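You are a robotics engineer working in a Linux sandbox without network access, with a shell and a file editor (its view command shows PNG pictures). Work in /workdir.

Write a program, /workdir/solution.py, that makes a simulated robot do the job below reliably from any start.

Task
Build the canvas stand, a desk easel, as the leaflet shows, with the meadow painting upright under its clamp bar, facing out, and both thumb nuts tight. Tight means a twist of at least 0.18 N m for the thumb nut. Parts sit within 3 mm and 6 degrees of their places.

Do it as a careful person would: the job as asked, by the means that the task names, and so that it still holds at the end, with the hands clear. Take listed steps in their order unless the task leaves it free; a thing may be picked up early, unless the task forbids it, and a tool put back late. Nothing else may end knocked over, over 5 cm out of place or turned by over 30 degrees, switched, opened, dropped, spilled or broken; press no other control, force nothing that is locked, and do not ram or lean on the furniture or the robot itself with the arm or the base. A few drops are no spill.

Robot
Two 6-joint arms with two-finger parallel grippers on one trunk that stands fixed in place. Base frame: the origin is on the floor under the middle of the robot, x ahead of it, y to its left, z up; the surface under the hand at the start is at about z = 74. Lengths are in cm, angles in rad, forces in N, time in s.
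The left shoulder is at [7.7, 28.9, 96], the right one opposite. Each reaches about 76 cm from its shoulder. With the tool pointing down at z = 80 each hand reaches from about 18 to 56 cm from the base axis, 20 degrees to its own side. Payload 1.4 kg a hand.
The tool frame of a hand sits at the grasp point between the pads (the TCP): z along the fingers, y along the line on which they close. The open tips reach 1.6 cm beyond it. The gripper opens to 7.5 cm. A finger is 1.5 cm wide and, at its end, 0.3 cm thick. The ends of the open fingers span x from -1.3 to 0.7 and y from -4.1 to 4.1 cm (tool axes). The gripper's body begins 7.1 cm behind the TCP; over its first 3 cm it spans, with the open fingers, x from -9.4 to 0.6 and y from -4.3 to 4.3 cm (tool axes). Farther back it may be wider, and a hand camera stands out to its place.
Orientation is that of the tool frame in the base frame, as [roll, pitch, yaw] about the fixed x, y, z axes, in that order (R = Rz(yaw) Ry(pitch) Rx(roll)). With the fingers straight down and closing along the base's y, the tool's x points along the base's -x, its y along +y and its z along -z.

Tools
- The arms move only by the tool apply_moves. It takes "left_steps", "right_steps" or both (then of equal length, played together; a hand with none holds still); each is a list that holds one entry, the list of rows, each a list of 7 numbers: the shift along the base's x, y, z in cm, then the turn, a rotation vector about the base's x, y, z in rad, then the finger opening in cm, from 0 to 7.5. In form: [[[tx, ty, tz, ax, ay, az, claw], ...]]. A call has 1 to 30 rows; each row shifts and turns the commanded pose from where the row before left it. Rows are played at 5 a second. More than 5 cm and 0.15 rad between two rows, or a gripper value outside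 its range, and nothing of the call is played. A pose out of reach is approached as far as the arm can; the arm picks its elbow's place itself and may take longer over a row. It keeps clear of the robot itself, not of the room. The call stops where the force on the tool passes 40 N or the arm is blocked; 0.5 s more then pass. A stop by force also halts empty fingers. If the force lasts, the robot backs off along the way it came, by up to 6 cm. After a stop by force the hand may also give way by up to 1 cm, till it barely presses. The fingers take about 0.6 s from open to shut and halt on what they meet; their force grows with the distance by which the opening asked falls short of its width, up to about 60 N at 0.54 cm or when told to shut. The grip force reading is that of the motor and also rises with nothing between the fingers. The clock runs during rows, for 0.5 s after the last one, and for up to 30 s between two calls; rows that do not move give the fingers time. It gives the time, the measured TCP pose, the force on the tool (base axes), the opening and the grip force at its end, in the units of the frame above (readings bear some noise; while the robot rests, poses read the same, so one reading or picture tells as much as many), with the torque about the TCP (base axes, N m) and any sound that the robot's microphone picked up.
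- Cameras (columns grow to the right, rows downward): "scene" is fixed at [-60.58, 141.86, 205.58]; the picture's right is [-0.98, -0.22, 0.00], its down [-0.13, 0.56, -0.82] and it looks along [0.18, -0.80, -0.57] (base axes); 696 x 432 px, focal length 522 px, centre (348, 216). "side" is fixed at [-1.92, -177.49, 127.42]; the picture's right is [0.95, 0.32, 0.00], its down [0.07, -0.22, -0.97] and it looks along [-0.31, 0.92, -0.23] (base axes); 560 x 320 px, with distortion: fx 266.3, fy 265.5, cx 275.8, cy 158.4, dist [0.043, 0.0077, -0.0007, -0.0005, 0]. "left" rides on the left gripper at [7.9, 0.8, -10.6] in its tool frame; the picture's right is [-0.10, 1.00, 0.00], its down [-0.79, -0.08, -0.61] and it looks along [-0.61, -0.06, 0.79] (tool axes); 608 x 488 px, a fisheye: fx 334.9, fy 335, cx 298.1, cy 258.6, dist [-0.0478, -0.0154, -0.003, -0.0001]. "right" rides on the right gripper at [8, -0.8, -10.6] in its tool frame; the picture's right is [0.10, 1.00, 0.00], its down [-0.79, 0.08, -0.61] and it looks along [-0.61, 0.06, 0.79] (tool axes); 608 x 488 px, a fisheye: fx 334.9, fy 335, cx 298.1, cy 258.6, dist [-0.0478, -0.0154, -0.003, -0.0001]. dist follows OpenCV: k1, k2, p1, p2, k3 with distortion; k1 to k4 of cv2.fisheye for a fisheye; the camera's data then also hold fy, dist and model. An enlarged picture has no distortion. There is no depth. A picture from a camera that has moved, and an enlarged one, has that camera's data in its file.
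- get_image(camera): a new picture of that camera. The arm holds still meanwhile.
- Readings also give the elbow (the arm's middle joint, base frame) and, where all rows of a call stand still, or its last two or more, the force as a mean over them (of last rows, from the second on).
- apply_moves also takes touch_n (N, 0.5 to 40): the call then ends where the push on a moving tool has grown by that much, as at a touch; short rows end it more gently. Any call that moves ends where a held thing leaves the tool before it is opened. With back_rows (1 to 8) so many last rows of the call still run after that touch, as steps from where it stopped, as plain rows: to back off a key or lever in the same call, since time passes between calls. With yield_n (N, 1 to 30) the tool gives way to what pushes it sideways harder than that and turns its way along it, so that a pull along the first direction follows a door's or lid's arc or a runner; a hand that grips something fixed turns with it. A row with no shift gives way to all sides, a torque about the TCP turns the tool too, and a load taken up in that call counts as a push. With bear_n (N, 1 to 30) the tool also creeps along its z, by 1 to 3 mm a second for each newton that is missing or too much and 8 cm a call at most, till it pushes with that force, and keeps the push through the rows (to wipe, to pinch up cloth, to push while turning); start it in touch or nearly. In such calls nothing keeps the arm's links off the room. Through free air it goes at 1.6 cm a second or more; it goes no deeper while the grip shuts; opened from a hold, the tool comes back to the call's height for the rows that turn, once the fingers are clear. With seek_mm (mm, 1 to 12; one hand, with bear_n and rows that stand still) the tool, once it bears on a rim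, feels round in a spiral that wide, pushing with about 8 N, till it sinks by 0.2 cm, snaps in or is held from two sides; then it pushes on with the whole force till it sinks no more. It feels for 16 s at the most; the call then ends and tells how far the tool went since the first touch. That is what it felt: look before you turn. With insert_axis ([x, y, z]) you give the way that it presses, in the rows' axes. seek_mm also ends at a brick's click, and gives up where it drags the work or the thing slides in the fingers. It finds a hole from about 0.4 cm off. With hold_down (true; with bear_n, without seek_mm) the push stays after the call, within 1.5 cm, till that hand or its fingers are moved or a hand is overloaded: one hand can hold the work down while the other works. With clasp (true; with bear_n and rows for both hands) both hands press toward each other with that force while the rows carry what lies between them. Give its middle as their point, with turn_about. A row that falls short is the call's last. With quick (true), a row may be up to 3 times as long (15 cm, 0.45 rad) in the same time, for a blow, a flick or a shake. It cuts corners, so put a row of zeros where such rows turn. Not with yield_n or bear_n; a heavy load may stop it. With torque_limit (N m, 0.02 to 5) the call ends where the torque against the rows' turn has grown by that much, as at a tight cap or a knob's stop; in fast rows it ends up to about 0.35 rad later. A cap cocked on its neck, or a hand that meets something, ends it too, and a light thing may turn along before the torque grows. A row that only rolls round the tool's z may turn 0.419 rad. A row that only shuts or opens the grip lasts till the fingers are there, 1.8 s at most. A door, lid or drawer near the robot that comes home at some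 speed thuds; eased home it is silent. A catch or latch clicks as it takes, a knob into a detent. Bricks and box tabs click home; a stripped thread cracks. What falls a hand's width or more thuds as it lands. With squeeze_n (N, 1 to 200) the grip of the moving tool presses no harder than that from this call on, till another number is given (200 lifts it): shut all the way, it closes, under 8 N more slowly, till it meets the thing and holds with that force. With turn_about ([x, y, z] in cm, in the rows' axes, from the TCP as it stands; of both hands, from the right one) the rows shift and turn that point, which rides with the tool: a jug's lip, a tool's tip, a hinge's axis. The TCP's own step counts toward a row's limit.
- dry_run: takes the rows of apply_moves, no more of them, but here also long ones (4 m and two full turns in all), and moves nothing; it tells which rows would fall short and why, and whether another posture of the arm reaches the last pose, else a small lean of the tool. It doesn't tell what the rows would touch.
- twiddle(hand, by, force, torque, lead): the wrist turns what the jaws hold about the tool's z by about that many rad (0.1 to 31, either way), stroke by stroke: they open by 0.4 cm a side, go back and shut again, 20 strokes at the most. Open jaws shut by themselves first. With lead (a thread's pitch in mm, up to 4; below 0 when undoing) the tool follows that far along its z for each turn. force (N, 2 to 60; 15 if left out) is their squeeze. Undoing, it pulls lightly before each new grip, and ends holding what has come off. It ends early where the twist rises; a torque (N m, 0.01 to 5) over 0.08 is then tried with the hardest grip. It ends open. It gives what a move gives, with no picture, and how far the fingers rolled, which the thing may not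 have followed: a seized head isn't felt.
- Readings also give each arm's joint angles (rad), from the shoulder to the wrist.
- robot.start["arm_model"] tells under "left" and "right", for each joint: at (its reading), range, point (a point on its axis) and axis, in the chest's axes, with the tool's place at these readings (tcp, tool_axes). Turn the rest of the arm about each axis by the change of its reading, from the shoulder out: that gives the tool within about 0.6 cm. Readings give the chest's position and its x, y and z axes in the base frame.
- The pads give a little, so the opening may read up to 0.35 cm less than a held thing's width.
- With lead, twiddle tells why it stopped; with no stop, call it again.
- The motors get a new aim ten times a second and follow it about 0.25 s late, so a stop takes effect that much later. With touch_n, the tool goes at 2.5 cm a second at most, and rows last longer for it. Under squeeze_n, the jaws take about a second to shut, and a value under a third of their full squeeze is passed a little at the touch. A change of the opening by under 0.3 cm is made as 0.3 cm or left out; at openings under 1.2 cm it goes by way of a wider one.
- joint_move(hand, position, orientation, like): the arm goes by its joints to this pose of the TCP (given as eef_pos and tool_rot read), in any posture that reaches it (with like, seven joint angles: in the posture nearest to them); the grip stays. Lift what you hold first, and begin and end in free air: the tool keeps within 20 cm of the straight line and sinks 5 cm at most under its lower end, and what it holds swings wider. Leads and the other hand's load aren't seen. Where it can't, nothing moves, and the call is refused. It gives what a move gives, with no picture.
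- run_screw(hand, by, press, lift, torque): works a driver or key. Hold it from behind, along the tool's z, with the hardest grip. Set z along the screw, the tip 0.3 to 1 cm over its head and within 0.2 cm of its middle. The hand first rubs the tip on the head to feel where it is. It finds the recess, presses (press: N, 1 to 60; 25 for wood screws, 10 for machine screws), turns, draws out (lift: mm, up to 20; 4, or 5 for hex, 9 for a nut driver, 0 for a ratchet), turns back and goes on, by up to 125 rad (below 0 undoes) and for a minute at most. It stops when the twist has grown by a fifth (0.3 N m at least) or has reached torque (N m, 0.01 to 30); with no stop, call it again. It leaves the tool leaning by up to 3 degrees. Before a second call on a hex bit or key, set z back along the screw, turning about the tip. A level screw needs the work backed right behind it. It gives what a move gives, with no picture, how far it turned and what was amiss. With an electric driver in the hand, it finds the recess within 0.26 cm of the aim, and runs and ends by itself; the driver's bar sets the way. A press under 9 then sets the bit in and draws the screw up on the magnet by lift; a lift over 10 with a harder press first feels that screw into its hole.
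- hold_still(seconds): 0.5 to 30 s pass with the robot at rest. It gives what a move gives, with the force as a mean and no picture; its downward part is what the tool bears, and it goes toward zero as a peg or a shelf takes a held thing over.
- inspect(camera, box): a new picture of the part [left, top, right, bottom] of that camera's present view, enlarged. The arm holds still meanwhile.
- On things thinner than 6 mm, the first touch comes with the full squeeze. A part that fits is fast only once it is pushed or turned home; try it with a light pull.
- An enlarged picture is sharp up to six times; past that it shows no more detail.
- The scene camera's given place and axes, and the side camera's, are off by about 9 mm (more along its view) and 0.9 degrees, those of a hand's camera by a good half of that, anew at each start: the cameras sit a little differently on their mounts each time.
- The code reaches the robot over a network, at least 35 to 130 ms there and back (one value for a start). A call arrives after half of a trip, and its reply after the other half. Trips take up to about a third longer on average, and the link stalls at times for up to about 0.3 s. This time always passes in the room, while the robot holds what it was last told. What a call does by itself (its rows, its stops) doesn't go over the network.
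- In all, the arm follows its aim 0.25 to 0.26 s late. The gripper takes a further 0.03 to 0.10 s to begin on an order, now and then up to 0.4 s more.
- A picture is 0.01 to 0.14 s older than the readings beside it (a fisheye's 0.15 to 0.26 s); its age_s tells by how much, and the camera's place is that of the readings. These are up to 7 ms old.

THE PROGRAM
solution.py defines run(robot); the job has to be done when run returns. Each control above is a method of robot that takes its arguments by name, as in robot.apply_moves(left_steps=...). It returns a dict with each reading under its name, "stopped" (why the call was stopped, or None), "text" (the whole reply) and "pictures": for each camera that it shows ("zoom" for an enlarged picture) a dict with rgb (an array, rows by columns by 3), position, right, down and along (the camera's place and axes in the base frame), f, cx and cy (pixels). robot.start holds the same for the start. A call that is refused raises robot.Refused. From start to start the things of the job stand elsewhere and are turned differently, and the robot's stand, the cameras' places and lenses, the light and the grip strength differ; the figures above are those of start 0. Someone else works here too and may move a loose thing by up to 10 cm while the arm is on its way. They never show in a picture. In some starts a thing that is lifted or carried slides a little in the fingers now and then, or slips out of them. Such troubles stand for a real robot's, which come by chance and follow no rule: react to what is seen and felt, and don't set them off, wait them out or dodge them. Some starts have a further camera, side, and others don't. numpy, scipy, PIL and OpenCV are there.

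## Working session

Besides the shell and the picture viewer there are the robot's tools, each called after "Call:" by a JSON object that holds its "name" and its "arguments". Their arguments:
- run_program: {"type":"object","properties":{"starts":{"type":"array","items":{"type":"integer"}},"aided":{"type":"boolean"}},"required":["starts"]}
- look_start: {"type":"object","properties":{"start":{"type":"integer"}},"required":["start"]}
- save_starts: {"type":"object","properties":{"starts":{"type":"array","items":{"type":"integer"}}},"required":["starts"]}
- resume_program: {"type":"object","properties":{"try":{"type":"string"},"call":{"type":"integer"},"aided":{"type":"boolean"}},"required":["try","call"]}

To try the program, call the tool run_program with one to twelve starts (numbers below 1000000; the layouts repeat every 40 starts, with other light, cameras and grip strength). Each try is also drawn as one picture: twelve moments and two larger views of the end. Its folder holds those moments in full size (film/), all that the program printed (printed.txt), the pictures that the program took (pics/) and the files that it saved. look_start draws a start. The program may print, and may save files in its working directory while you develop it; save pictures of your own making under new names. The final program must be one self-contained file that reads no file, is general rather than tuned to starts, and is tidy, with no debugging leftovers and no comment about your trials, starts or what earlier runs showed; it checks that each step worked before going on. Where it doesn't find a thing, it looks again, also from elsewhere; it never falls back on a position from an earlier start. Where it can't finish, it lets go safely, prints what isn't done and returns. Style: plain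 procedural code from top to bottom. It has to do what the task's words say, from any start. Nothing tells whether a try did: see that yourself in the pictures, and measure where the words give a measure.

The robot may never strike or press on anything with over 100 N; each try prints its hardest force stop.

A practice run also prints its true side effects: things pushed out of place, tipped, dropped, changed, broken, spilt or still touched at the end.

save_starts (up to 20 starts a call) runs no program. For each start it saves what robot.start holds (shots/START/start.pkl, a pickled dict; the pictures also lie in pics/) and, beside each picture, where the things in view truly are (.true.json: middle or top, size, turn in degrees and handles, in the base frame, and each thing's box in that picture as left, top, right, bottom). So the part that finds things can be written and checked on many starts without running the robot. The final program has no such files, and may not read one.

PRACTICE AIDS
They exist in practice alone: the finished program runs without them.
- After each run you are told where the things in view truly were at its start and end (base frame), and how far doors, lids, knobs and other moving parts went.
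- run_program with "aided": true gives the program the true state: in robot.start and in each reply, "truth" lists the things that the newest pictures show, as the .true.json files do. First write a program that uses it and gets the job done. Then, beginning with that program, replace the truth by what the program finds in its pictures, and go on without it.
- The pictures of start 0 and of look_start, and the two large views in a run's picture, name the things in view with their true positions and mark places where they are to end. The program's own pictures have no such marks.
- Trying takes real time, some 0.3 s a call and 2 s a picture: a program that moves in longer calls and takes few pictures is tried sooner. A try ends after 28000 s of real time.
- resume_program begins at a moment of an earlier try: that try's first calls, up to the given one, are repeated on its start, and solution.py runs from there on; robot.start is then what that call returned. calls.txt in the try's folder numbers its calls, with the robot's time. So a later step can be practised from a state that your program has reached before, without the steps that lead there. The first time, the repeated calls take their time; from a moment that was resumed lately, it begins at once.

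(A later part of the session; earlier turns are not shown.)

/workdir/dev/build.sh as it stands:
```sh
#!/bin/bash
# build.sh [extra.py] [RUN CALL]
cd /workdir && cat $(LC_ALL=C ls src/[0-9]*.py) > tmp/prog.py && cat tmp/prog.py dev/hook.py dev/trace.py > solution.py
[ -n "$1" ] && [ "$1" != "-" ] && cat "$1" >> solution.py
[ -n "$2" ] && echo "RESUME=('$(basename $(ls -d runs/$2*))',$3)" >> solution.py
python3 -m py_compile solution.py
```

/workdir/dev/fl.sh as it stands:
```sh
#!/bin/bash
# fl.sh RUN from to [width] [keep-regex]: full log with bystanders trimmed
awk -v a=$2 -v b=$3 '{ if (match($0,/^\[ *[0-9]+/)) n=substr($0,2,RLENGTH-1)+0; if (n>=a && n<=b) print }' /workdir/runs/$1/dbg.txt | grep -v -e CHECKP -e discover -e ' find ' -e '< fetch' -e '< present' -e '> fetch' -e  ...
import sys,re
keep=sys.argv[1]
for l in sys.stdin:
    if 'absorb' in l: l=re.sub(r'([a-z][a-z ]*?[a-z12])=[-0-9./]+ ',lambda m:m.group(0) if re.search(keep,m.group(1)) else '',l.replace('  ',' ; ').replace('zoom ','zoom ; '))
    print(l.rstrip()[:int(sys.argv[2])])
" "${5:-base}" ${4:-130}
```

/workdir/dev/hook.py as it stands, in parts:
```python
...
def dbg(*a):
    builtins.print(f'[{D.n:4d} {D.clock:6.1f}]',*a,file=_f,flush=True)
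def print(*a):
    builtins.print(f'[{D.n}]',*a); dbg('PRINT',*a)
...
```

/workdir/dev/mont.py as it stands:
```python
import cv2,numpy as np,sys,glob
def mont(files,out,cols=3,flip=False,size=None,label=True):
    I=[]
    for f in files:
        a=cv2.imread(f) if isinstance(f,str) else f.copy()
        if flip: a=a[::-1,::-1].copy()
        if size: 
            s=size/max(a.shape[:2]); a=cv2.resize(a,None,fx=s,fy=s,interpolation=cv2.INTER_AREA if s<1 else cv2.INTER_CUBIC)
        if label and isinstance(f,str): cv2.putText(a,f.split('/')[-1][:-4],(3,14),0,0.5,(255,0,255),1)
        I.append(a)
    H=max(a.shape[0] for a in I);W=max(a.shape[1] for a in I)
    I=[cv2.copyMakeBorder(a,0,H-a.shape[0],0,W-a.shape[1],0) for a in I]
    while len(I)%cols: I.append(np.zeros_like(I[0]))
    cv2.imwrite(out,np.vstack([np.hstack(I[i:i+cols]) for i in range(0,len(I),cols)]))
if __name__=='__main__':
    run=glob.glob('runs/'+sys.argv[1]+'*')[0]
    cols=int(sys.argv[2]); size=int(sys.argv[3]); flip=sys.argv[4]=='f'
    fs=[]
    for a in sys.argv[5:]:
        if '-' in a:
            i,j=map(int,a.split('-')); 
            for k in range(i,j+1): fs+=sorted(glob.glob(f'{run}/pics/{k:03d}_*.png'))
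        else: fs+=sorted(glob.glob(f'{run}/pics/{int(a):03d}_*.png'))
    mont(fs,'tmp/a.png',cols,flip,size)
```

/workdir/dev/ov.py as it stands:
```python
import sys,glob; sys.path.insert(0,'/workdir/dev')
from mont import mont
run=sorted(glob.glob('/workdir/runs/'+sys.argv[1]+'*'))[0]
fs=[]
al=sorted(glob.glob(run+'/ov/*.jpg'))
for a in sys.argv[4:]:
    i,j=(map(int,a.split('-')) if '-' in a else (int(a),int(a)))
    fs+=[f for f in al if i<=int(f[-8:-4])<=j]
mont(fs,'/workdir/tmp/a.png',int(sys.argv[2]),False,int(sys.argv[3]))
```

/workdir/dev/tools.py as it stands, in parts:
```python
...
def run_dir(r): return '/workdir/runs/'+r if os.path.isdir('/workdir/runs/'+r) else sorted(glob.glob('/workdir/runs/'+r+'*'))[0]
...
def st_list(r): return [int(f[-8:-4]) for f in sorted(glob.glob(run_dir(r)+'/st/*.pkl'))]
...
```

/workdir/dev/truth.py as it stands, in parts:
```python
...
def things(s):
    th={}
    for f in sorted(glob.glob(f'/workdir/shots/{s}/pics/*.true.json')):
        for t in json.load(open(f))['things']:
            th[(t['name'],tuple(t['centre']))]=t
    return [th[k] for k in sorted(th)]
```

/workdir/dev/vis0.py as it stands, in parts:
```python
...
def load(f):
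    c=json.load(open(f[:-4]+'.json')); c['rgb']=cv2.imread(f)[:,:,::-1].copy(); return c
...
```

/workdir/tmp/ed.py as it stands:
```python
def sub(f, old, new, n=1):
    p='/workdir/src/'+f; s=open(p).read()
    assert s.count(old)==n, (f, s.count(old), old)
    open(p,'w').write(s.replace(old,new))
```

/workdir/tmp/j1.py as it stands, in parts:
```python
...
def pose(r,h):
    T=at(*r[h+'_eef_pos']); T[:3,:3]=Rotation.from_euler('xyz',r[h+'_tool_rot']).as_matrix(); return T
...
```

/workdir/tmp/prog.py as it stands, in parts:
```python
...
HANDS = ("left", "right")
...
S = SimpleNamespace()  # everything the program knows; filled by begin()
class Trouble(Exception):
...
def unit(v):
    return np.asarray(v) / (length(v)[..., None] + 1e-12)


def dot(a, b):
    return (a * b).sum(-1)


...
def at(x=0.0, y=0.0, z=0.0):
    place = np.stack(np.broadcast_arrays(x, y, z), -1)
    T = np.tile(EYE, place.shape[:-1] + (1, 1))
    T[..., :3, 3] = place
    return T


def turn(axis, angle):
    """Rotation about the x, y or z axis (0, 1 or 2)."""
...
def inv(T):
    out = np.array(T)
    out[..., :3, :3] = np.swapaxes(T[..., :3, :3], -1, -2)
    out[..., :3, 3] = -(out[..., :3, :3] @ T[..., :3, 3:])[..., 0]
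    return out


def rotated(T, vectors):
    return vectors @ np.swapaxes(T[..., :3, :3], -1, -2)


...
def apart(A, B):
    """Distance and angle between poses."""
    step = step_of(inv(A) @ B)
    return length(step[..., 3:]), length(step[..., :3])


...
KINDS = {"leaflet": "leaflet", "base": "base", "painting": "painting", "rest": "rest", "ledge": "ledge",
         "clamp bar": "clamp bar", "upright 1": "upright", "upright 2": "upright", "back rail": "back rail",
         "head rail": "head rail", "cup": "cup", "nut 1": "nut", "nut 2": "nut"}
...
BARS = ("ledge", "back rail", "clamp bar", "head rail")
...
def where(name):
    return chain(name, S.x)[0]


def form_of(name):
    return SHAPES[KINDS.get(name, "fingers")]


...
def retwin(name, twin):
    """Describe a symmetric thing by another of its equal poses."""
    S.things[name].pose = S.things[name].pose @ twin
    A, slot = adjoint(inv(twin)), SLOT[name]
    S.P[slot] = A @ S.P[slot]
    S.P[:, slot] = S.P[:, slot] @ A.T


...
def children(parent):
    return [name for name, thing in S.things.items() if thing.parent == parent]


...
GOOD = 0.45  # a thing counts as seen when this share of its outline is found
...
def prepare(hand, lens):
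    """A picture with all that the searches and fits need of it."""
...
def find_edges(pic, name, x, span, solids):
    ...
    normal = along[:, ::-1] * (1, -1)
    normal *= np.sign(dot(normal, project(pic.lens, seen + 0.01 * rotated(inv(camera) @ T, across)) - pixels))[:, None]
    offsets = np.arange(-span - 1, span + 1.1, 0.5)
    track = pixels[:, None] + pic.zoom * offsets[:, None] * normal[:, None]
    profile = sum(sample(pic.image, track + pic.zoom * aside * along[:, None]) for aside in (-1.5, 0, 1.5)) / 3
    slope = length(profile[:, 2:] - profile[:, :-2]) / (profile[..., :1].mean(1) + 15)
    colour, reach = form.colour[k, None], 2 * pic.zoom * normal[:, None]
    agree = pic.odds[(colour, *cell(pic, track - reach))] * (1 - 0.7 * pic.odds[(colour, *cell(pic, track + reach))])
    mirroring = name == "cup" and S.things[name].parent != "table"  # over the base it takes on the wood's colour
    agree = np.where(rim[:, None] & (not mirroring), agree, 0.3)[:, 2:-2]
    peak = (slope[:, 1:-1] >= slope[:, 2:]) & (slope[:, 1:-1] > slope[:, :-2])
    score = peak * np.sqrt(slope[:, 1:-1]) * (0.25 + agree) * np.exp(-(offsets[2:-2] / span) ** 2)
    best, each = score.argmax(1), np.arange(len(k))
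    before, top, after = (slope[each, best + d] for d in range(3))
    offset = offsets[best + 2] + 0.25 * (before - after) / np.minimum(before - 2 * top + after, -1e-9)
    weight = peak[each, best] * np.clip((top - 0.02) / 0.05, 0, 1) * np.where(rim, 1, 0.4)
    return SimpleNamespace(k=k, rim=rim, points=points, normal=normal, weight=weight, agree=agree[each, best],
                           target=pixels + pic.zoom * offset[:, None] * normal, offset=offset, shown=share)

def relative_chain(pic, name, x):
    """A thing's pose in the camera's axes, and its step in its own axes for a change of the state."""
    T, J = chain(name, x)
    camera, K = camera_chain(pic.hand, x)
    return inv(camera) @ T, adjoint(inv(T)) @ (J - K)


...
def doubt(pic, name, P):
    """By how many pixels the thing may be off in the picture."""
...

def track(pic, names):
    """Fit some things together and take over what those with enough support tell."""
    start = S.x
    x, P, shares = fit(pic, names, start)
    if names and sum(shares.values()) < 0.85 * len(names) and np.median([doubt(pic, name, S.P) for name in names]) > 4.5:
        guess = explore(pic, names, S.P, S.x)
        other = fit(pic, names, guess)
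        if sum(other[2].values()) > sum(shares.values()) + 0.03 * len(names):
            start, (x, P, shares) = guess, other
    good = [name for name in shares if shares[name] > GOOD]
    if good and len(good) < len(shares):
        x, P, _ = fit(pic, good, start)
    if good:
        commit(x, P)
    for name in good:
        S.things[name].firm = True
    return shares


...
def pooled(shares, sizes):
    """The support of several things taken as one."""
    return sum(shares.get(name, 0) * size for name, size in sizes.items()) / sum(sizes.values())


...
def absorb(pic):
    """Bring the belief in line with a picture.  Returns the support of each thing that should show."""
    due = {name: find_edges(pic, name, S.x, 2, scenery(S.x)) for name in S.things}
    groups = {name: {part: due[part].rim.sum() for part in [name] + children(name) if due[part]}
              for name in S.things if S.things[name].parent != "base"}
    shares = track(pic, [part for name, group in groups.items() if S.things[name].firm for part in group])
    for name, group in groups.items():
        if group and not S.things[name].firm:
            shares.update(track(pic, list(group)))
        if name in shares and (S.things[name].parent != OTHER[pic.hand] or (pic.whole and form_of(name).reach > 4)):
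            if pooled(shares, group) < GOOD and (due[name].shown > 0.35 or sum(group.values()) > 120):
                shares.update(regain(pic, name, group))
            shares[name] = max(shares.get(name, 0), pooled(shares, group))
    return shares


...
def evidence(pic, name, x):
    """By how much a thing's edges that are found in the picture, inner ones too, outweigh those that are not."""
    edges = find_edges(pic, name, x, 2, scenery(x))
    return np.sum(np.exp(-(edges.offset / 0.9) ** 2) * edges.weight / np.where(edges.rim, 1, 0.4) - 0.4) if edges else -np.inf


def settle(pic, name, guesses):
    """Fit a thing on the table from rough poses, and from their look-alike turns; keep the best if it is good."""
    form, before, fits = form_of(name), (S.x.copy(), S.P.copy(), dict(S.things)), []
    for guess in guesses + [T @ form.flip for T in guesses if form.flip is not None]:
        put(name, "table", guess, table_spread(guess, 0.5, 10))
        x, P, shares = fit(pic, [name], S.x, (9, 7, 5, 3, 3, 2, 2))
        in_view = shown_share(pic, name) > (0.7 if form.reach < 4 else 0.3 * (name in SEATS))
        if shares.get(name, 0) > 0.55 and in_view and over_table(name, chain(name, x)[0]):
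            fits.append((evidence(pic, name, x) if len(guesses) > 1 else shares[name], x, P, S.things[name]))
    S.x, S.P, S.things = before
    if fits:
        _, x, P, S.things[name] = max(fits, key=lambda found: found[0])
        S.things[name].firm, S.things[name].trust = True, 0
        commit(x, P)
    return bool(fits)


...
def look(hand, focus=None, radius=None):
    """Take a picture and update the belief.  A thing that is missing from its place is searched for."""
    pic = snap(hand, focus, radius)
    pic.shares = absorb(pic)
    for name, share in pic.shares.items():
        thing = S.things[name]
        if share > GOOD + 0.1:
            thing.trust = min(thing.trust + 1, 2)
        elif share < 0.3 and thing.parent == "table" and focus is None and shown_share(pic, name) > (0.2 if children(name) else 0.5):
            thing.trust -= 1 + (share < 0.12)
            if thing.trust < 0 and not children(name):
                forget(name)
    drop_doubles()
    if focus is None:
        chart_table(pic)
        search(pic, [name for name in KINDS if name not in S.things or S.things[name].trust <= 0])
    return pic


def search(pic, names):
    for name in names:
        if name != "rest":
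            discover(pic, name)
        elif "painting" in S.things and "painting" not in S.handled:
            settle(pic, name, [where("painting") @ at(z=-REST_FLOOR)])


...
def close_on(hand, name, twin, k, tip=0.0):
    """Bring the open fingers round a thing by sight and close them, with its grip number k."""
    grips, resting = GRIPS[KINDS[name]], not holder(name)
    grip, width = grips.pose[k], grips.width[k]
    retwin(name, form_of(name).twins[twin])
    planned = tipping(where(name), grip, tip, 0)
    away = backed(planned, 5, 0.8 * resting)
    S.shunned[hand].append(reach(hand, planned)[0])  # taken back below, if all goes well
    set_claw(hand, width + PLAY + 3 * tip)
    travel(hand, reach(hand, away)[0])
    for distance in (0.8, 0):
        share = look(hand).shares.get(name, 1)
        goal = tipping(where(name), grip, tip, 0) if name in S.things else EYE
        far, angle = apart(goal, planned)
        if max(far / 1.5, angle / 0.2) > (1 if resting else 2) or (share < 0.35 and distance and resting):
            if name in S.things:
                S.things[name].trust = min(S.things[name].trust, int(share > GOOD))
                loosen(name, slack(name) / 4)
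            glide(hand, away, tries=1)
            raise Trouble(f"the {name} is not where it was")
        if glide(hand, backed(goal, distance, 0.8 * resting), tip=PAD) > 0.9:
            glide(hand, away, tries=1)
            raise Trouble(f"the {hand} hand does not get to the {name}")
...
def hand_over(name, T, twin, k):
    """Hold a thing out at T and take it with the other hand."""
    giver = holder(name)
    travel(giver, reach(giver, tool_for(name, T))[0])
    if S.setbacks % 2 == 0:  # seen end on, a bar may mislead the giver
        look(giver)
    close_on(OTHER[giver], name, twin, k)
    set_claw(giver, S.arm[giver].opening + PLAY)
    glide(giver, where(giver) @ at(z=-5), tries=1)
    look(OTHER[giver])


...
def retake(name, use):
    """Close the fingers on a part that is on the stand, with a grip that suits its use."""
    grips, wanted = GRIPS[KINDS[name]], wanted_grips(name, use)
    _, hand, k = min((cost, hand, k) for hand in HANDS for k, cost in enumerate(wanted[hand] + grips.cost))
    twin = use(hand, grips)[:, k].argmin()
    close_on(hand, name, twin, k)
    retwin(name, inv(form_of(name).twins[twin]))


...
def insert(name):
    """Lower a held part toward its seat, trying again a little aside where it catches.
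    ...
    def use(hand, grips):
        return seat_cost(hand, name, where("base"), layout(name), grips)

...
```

```bash
cd /workdir; grep -n "ledge" runs/037_start78/dbg.txt | grep -v "absorb\|CHECK\|discover\|find\|fetch" | head -60 | cut -c1-140; bash dev/fl.sh 037_start78 205 230 150 "ledge"
```

```text
315:[ 186  326.3] > mount ledge
317:[ 186  326.3] > present ledge
321:[ 186  326.3] > next_move ledge
322:[ 186  326.3] < next_move ledge  0.4s
324:[ 186  326.3] > take left ledge
333:[ 197  342.9] < take left ledge  18.6s
334:[ 197  342.9] > next_move ledge
335:[ 197  342.9] < next_move ledge  0.4s
337:[ 197  342.9] > hand_over ledge
348:[ 210  368.6] < hand_over ledge  42.3s
349:[ 210  368.6] > next_move ledge
350:[ 210  368.6] < next_move ledge  0.2s
352:[ 210  368.6] > hand_over ledge
363:[ 227  399.0] < hand_over ledge TROUBLE the fingers did not close on the ledge
365:[ 227  399.0] < present ledge TROUBLE the fingers did not close on the ledge
366:[ 227  399.0] < mount ledge TROUBLE the fingers did not close on the ledge
367:[ 227  399.0] PRINT Setback: the fingers did not close on the ledge.
371:[ 228  403.0] > mount ledge
373:[ 228  403.0] > present ledge
377:[ 230  408.4] < present ledge  10.7s
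378:[ 230  408.4] > post_watcher ledge 19.5
380:[ 232  415.0] < post_watcher ledge 19.5  8.7s
385:[ 236  418.6] > post_watcher ledge 19.5
387:[ 238  426.2] < post_watcher ledge 19.5  7.5s
407:[ 256  443.7] > post_watcher ledge 19.5
409:[ 258  450.9] < post_watcher ledge 19.5  9.3s
416:[ 264  454.4] > post_watcher ledge 19.5
418:[ 266  462.9] < post_watcher ledge 19.5  5.5s
432:[ 278  472.9] > post_watcher ledge 19.5
434:[ 280  478.8] < post_watcher ledge 19.5  5.9s
441:[ 286  482.2] > post_watcher ledge 19.5
443:[ 288  489.1] < post_watcher ledge 19.5  4.9s
457:[ 300  498.4] > post_watcher ledge 19.5
459:[ 302  506.4] < post_watcher ledge 19.5  10.6s
466:[ 308  508.6] > post_watcher ledge 19.5
468:[ 310  517.8] < post_watcher ledge 19.5  7.4s
485:[ 325  531.1] > post_watcher ledge 19.5
487:[ 327  539.2] < post_watcher ledge 19.5  8.3s
494:[ 333  542.8] > post_watcher ledge 19.5
496:[ 335  551.6] < post_watcher ledge 19.5  6.5s
512:[ 349  563.1] > post_watcher ledge 19.5
514:[ 351  568.2] < post_watcher ledge 19.5  5.3s
521:[ 357  570.1] > post_watcher ledge 19.5
523:[ 359  576.8] < post_watcher ledge 19.5  4.5s
537:[ 371  585.5] > draw_off ledge
541:[ 374  588.2] < draw_off ledge  6.4s
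542:[ 374  588.2] > next_move ledge
543:[ 374  588.2] < next_move ledge  0.5s
545:[ 374  588.2] > hand_over ledge
557:[ 390  623.3] < hand_over ledge TROUBLE the fingers did not close on the ledge
558:[ 390  623.3] < mount ledge TROUBLE the fingers did not close on the ledge
559:[ 390  623.3] PRINT Setback: the fingers did not close on the ledge.
563:[ 391  628.1] > mount ledge
565:[ 391  628.1] > present ledge
567:[ 391  628.1] > next_move ledge
568:[ 391  628.1] < next_move ledge  0.5s
570:[ 391  628.1] > hand_over ledge
585:[ 405  649.3] < hand_over ledge TROUBLE the fingers did not close on the ledge
587:[ 405  649.3] < present ledge TROUBLE the fingers did not close on the ledge
588:[ 405  649.3] < mount ledge TROUBLE the fingers did not close on the ledge
[ 206  363.6]   glide right calls 2 err [ 0.04  0.08 -0.11] [ 0.02 -0.13 -0.11] F [-2.5, -3.2, -1.3]
[ 207  365.2]   claw right 0.00 -> 5.18 60.1
[ 208  366.1]   claw left 6.98 -> 6.99 0.0
[ 209  368.6]   glide left calls 1 err [ 0.37 -0.01  0.32] [ 0.96  0.23 -0.36] F [0.7, 0.6, -0.9]
[ 210 ; 368.6] absorb right ; ledge=0.71/1.55 0.5s
[ 210  368.6] < hand_over ledge  42.3s
[ 210  368.6] > hand_over ledge
[ 213 ; 376.8] absorb right ; ledge=0.77/0.13 0.5s
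[ 214  378.3]   claw left 7.00 -> 6.99 0.0
[ 216 ; 384.0] absorb left ; ledge=0.10/0.11 1.6s
[ 219  388.8]   glide left calls 3 err [ 0.01  0.2  -0.34] [ 0.56  0.58 -0.39] F [1.0, 6.0, -0.4]
[ 220 ; 388.8] absorb left ; ledge=0.17/0.30 1.1s
[ 223  393.8]   glide left calls 3 err [ 0.46  0.55 -0.33] [ 0.23  2.14 -0.35] F [-0.7, 16.8, -2.5]
[ 224  395.0]   claw left 0.00 -> 0.0 45.5
[ 225  396.2]   claw left 7.00 -> 6.96 0.0
[ 226  399.0]   glide left calls 1 err [0.13 0.07 0.05] [-0.3   0.46 -0.11] F [2.1, 0.6, 1.3]
[ 227 ; 399.0] absorb left ; ledge=0.45/0.66 1.4s
[ 227  399.0] < hand_over ledge TROUBLE the fingers did not close on the ledge
[ 227  399.0] < mount ledge TROUBLE the fingers did not close on the ledge
[ 227  399.0] PRINT Setback: the fingers did not close on the ledge.
[ 228  403.0] > mount ledge
[ 230 ; 408.4] absorb right ; ledge=0.58/0.40 1.0s
[ 230  408.4] > post_watcher ledge 19.5
```

```bash
cd /workdir; bash dev/fl.sh 037_start78 197 206 150 "ledge"; bash dev/fl.sh 037_start78 230 300 150 "ledge" | grep -v "post_w\|claw\|line_up"; python3 dev/ov.py 037_start78 4 480 202 205 210 213 216 227 233 240 255 263 269 270
```

```text
[ 197 ; 342.9] absorb left ; ledge=0.91/0.23 0.6s
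[ 197  342.9] < take left ledge  18.6s
[ 197  342.9] > hand_over ledge
[ 199 ; 349.4] absorb left ; ledge=0.83/0.05 0.5s
[ 200  351.1]   claw right 7.00 -> 6.99 0.0
[ 202 ; 358.2] absorb right ; ledge=0.77/0.35 1.3s
[ 203  361.2]   glide right calls 1 err [ 0.06 -0.05 -0.1 ] [-0.37  0.39  0.02] F [-1.9, -3.0, -0.8]
[ 204 ; 361.2] absorb right ; ledge=0.59/0.24 0.4s
[ 206  363.6]   glide right calls 2 err [ 0.04  0.08 -0.11] [ 0.02 -0.13 -0.11] F [-2.5, -3.2, -1.3]
[ 230 ; 408.4] absorb right ; ledge=0.58/0.40 1.0s
[ 233 ; 415.0] absorb left ; ledge=0.19/0.04 0.9s
[ 234  418.6]   glide right calls 1 err [-0.06 -0.   -0.06] [-0.24 -0.    0.47] F [1.2, 0.0, -0.3]
[ 235 ; 418.6] absorb left ; ledge=0.22/0.07 1.0s
[ 236 ; 418.6] absorb right ; ledge=0.65/0.03 0.6s
[ 239 ; 426.2] absorb left ; ledge=0.80/0.53 0.7s
[ 240 ; 426.2] absorb right ; ledge=0.88/0.59 1.2s
[ 245  433.5]    sink 19.52 lag 0.1 push 0.9 [ 0.06 -0.   19.63  0.06  0.02 19.61] [-0.7, 0.7, 0.6]
[ 246  434.7]    sink 19.12 lag 0.08 push 0.5 [ 0.1  -0.01 19.21  0.1   0.04 19.19] [0.4, -0.3, 0.4]
[ 247  435.9]    sink 18.72 lag 0.1 push 1.8 [ 0.07  0.01 18.82  0.07  0.02 18.82] [-0.4, -0.9, 1.6]
[ 248  437.2]    sink 17.45 lag 0.76 push 3.4 [ 0.64  0.07 18.01  0.64  0.   18.42] [-1.0, -0.6, 3.1]
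[ 250 ; 438.2] absorb left ; ledge=0.70/0.78 0.6s
[ 251 ; 438.2] absorb right ; ledge=0.90/0.72 1.8s
[ 251  438.2]    after sink [ 0.47  0.01 17.99  0.46  0.05 18.44]
[ 252  441.5]   glide right calls 1 err [ 0.08  0.19 -0.03] [-0.14 -0.34 -0.25] F [1.8, -0.9, 0.1]
[ 253  442.7]    sink 17.45 lag 0.71 push 3.3 [ 0.42 -0.03 17.99  0.42 -0.1  18.33] [-0.6, 0.1, 3.0]
[ 255 ; 443.7] absorb left ; ledge=0.72/0.78 0.8s
[ 256 ; 443.7] absorb right ; ledge=0.16/0.03 1.2s
[ 256  443.7]    after sink [ 0.53 -0.   18.34  0.48  0.03 19.52]
[ 259 ; 450.9] absorb left ; ledge=0.19/0.18 0.9s
[ 260  454.4]   glide right calls 1 err [ 0.11 -0.42 -0.43] [-0.19  1.5  -0.23] F [0.0, -0.3, -2.0]
[ 261 ; 454.4] absorb left ; ledge=0.35/0.10 1.6s
[ 262 ; 454.4] absorb right ; ledge=0.91/0.72 1.8s
[ 263 ; 454.4] absorb left zoom ; ledge=0.17/0.01 0.2s
[ 264 ; 454.4] absorb left zoom ; ledge=0.01/0.02 0.3s
[ 267 ; 462.9] absorb left ; ledge=0.69/0.65 0.8s
[ 268 ; 462.9] absorb right ; ledge=0.83/0.50 1.4s
[ 269 ; 462.9] absorb left zoom ; ledge=0.31/0.01 0.1s
[ 270 ; 462.9] absorb left zoom ; ledge=0.22/0.01 0.1s
[ 273  469.4]    sink 19.22 lag 0.08 push 1.7 [ 0.07  0.09 19.31  0.07  0.08 19.3 ] [-0.2, -0.6, 0.2]
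[ 274  470.7]    sink 18.82 lag 0.48 push 3.2 [ 0.33  0.14 19.2   0.33  0.07 19.39] [0.9, -0.7, 2.0]
[ 275  471.9]    sink 18.42 lag 0.93 push 6.4 [ 0.59  0.12 19.15  0.58 -0.02 19.55] [-0.7, 0.2, 4.9]
[ 277 ; 472.9] absorb left ; ledge=0.65/0.72 0.8s
[ 278 ; 472.9] absorb right ; ledge=0.85/0.67 0.9s
[ 278  472.9]    after sink [ 0.53  0.2  19.28  0.52  0.06 19.77]
[ 281 ; 478.8] absorb left ; ledge=0.79/0.71 0.8s
[ 282  482.2]   glide right calls 1 err [ 0.17 -0.06 -0.19] [ 0.21 -0.17 -0.42] F [0.0, -0.9, -3.0]
[ 283 ; 482.2] absorb left ; ledge=0.79/0.14 1.0s
[ 284 ; 482.2] absorb right ; ledge=0.12/0.03 0.9s
[ 285 ; 482.2] absorb left zoom ; ledge=0.87/0.01 0.2s
[ 286 ; 482.2] absorb left zoom ; ledge=0.71/0.08 0.2s
[ 289 ; 489.1] absorb left ; ledge=0.70/0.18 0.4s
[ 290 ; 489.1] absorb right ; ledge=0.12/0.01 1.2s
[ 291 ; 489.1] absorb left zoom ; ledge=0.86/0.02 0.1s
[ 292 ; 489.1] absorb left zoom ; ledge=0.30/0.00 0.2s
[ 295  494.9]    sink 19.42 lag 0.06 push -0.2 [ 0.06  0.07 19.49  0.06  0.01 19.48] [0.1, -1.2, -0.2]
[ 296  496.1]    sink 19.02 lag 0.41 push 3.3 [ 0.26  0.17 19.34  0.25  0.05 19.52] [0.7, -1.2, 3.4]
[ 297  497.4]    sink 18.62 lag 0.86 push 5.2 [ 0.39  0.12 19.34  0.39  0.02 19.63] [-2.9, -0.3, 4.7]
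[ 299 ; 498.4] absorb left ; ledge=0.72/0.30 0.8s
[ 300 ; 498.4] absorb right ; ledge=0.14/0.03 1.0s
[ 300  498.4]    after sink [ 0.64  0.21 19.44  0.63  0.17 19.77]
```

View /workdir/tmp/a.png

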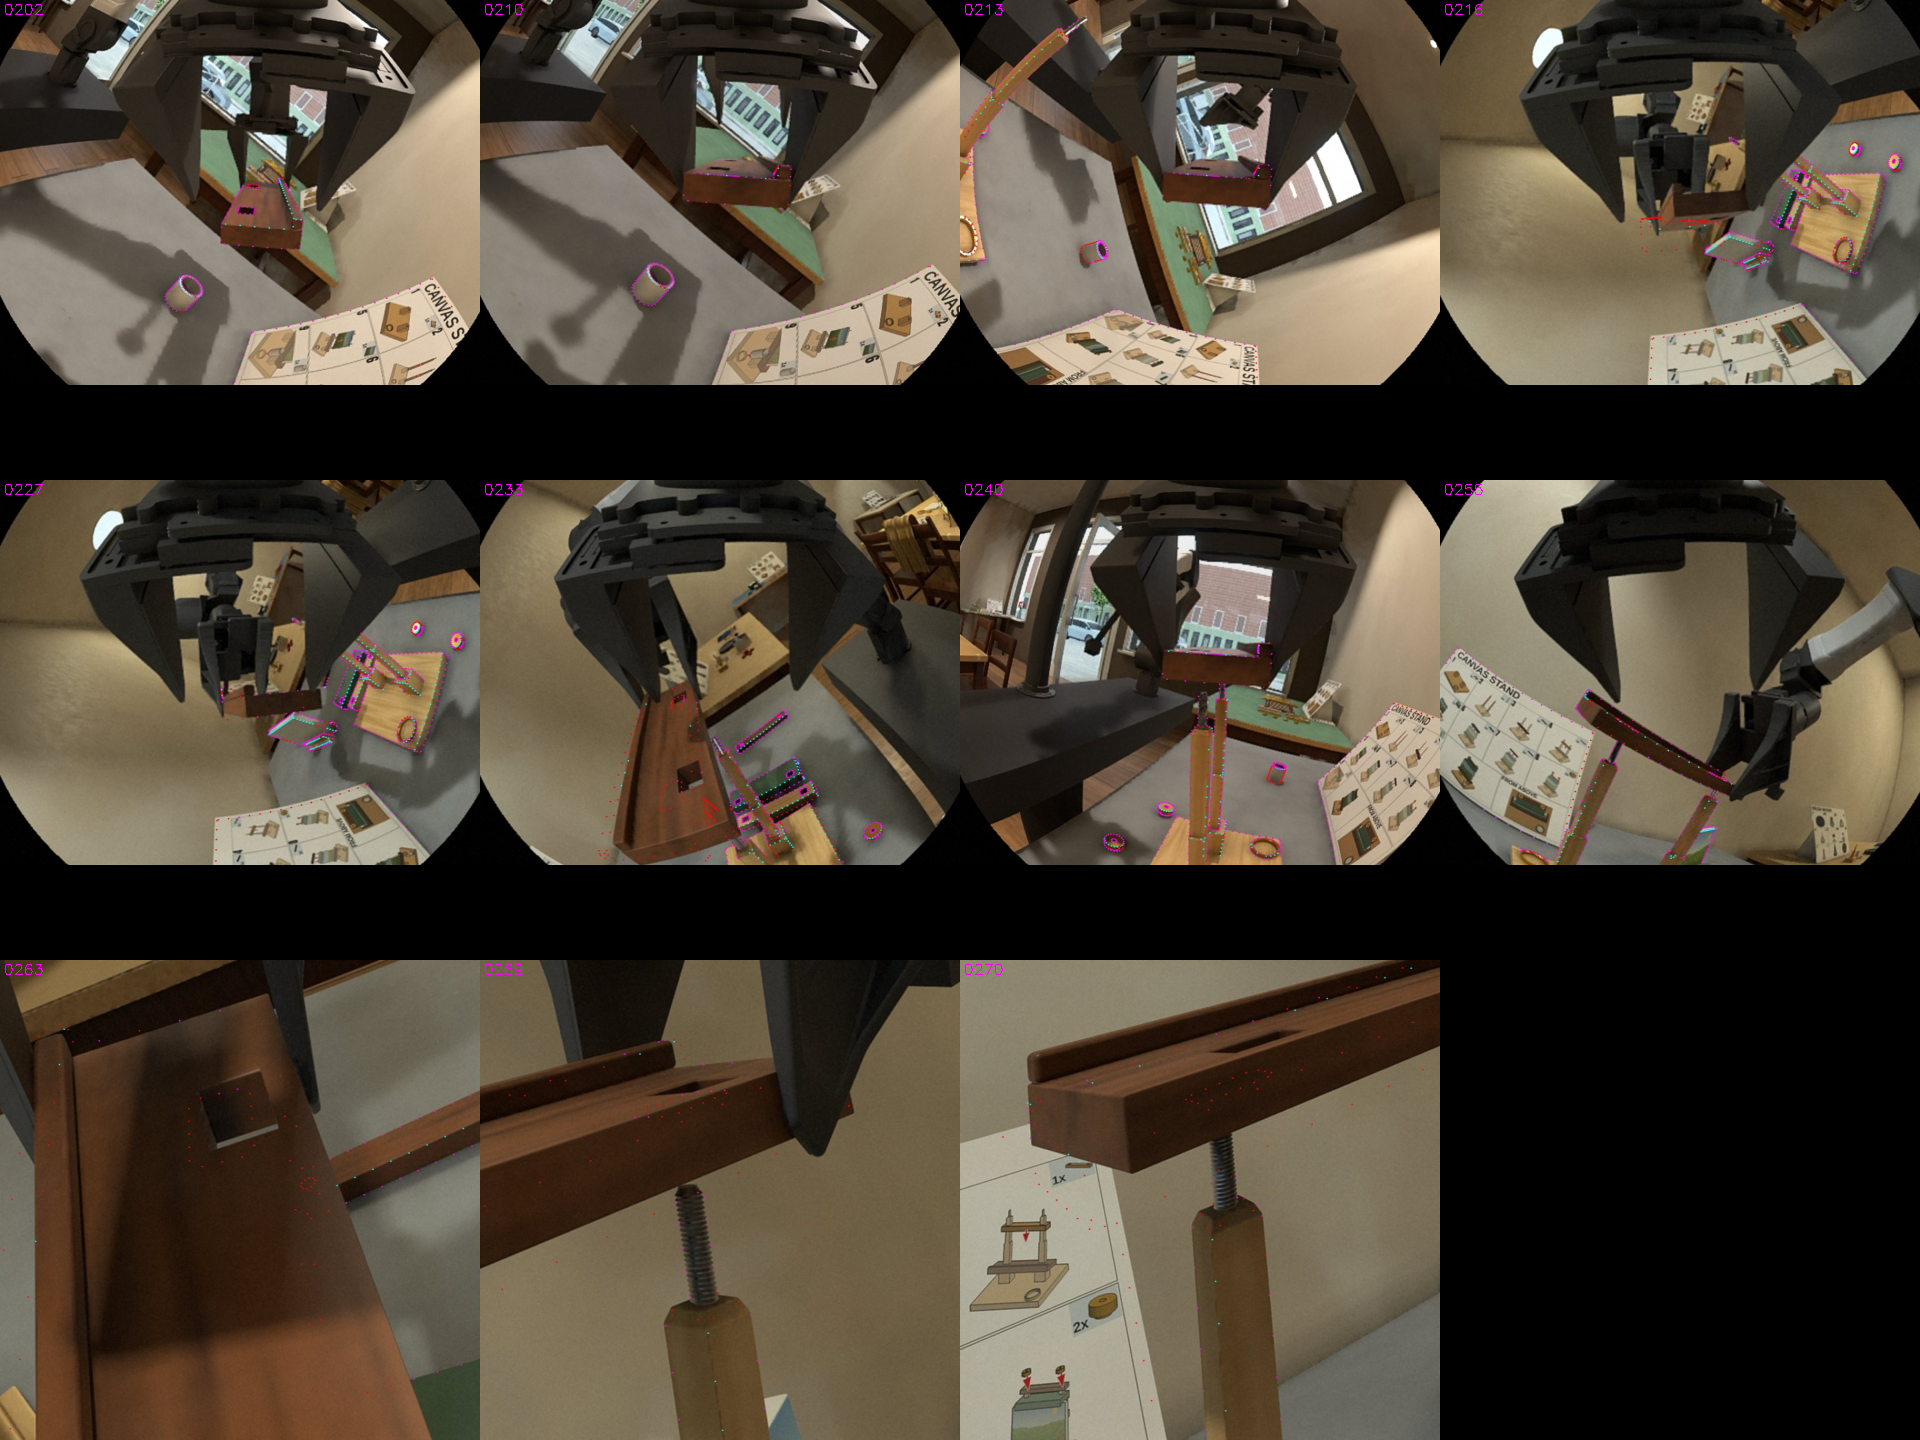

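```bash
cd /workdir; grep -n "retwin" src/*.py; grep -n "def present_grip" -A14 src/6b_grips.py; grep -n "def tipping(" -A10 src/6b_grips.py; cp tmp/prog.py tmp/prog_old.py; cat > tmp/e.py <<'EOF'
import sys; sys.path.insert(0,'tmp')
from ed import sub
sub('5_vision.py','''    mirroring = name == "cup" and S.things[name].parent != "table"  # over the base it takes on the wood's colour
    agree = np.where(rim[:, None] & (not mirroring), agree, 0.3)[:, 2:-2]
''','''    sight = unit(rotated(inv(T) @ camera, -seen))
    grazed = name in BARS and np.maximum(dot(sight, form.face[k]), dot(sight, form.other[k])) < 0.2
    mirroring = (grazed | (name == "cup")) & (name in KINDS and S.things[name].parent != "table")
    agree = np.where((rim & ~np.asarray(mirroring))[:, None], agree, 0.3)[:, 2:-2]
''')
sub('5_vision.py','''def track(pic, names):
''','''def end_on(pic, name):
    """Whether a bar is seen along its length; many poses look alike then, and a search would go astray."""
    return name in BARS and abs(unit(inv(relative_chain(pic, name, S.x)[0])[:3, 3] - form_of(name).middle)[0]) > 0.98


def track(pic, names):
''')
sub('5_vision.py','''    if names and sum(shares.values()) < 0.85 * len(names) and np.median([doubt(pic, name, S.P) for name in names]) > 4.5:
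''','''    doubts = [doubt(pic, name, S.P) for name in names if not end_on(pic, name)]
    if doubts and sum(shares.values()) < 0.85 * len(names) and np.median(doubts) > 4.5:
''')
sub('5_vision.py','''            if pooled(shares, group) < GOOD and (due[name].shown > 0.35 or sum(group.values()) > 120):
''','''            if pooled(shares, group) < GOOD and (due[name].shown > 0.35 or sum(group.values()) > 120) and not end_on(pic, name):
''')
sub('5_vision.py','''def settle(pic, name, guesses):
''','''def turn_round(pic, name):
    """Put right a thing that has been mistaken for its look-alike turn."""
    before = evidence(pic, name, S.x)
    retwin(name, form_of(name).flip)
    if evidence(pic, name, S.x) <= before + 6:
        retwin(name, inv(form_of(name).flip))


def settle(pic, name, guesses):
''')
sub('8_steps.py','''            thing.trust = min(thing.trust + 1, 2)
''','''            thing.trust = min(thing.trust + 1, 2)
            if thing.parent == "table" and form_of(name).flip is not None and not children(name):
                turn_round(pic, name)
''')
sub('8_steps.py','''    grip, width = grips.pose[k], grips.width[k]
    retwin(name, form_of(name).twins[twin])
''','''    grip, width, loose = form_of(name).twins[twin] @ grips.pose[k], grips.width[k], S.things[name].parent == "table"
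''')
sub('8_steps.py','''(share < 0.35 and distance and resting)''','''(share < 0.35 and distance and loose)''')
sub('8_steps.py','''    if S.setbacks % 2 == 0:  # seen end on, a bar may mislead the giver
        look(giver)
''','''    look(giver)
''')
sub('8b_mount.py','''    twin = use(hand, grips)[:, k].argmin()
    close_on(hand, name, twin, k)
    retwin(name, inv(form_of(name).twins[twin]))
''','''    close_on(hand, name, use(hand, grips)[:, k].argmin(), k)
''')
EOF
python3 tmp/e.py; bash dev/build.sh; cat > tmp/eo.py <<'EOF'
import sys; sys.path.insert(0,'/workdir/dev')
from tools import *
import re
for r in sys.argv[1:]:
    txt=open(run_dir(r)+'/dbg.txt').read(); out=[]
    for n in st_list(r):
        h,lens,st,a,k=pickle.load(open(f'{run_dir(r)}/st/{n:04d}.pkl','rb')); vars(S).update(st)
        held=[b for b in BARS if b in S.things and S.things[b].parent in HANDS]
        if not held or lens.get('model')!='fisheye': continue
        b=held[0]; fake=SimpleNamespace(hand=h)
        c=abs(unit(inv(relative_chain(fake,b,S.x)[0])[:3,3]-form_of(b).middle)[0])
        if c<0.96: continue
        pic=prepare(h,lens); m=at(*form_of(b).middle); T0=relative_chain(pic,b,S.x)[0]@m; sh=absorb(pic)
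        old=re.search(r'\[ *%d +[\d.]+\] absorb.*?%s=(\S+)'%(n,b),txt)
        print(r[4:],n,b,'own' if S.things[b].parent==h else 'oth',f'{c:.3f}','old',old and old.group(1),'new',f'{sh.get(b,-1):.2f}/{apart(T0,relative_chain(pic,b,S.x)[0]@m)[0]:.2f}',flush=True)
EOF
export OMP_NUM_THREADS=1; (python3 tmp/eo.py 037_start78 037_start71 037_start72 037_start73 > tmp/o1.txt 2>&1 &  python3 tmp/eo.py 037_start74 037_start76 037_start77 037_start79 037_start98 > tmp/o2.txt 2>&1; wait); cat tmp/o1.txt tmp/o2.txt | sed 's/start//' | paste - - | column -t -s$'\t' | head -90
```

```text
src/4_estimate.py:110:def retwin(name, twin):
src/8_steps.py:146:    retwin(name, form_of(name).twins[twin])
src/8b_mount.py:160:    retwin(name, inv(form_of(name).twins[twin]))
src/8b_mount.py:176:        retwin(name, inv(form_of(name).twins[use(hand, present_grip(name)).argmin()]))
83:def present_grip(name):
84-    """The grip that a hand has on a thing; it is judged less strictly than one that is only planned."""
85-    return SimpleNamespace(pose=inv(S.things[name].pose)[None], width=np.array([S.arm[S.things[name].parent].opening]),
86-                           cost=np.zeros(1), least=0.02, number=np.zeros(1, int))
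87-
88-
89-def backed(T, distance, upward=0.8):
90-    """Tool poses drawn back and up from a grip, in the plane of the fingers."""
91-    y, z = T[..., :3, 1], T[..., :3, 2]
92-    return at(*np.moveaxis(distance * unit(upward * (Z - y * y[..., 2:]) - z), -1, 0)) @ T
93-
94-
95-def path_cost(hand, poses, opening, world, least):
96-    """Cost of taking the tool through each column of poses; infinite where it cannot go.
97-    Without a world only the arm's reach is judged."""
124:def tipping(T, grip, angle, share):
125-    """Tool poses that tip the painting, standing at T, toward the robot by an angle while the fingers close.
126-    The hand keeps its own tilt; the painting turns about the near edge of its rest until the two agree."""
127-    facing = np.sign(T[0, 1])
128-    hinge, pads = at(0, -3 * facing, -REST_FLOOR), at(*np.moveaxis(placed(grip, PAD[None])[..., 0, :], -1, 0))
129-    return (T @ hinge @ turn(0, facing * angle * share) @ inv(hinge)
130-            @ pads @ turn(0, facing * angle * (1 - share)) @ inv(pads) @ grip)
131-
132-
133-def tipping_cost(hand, T, world, grips):
134-    """Cost of taking the painting out of its rest, for each angle of tipping and grip."""bash: column: command not found
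```

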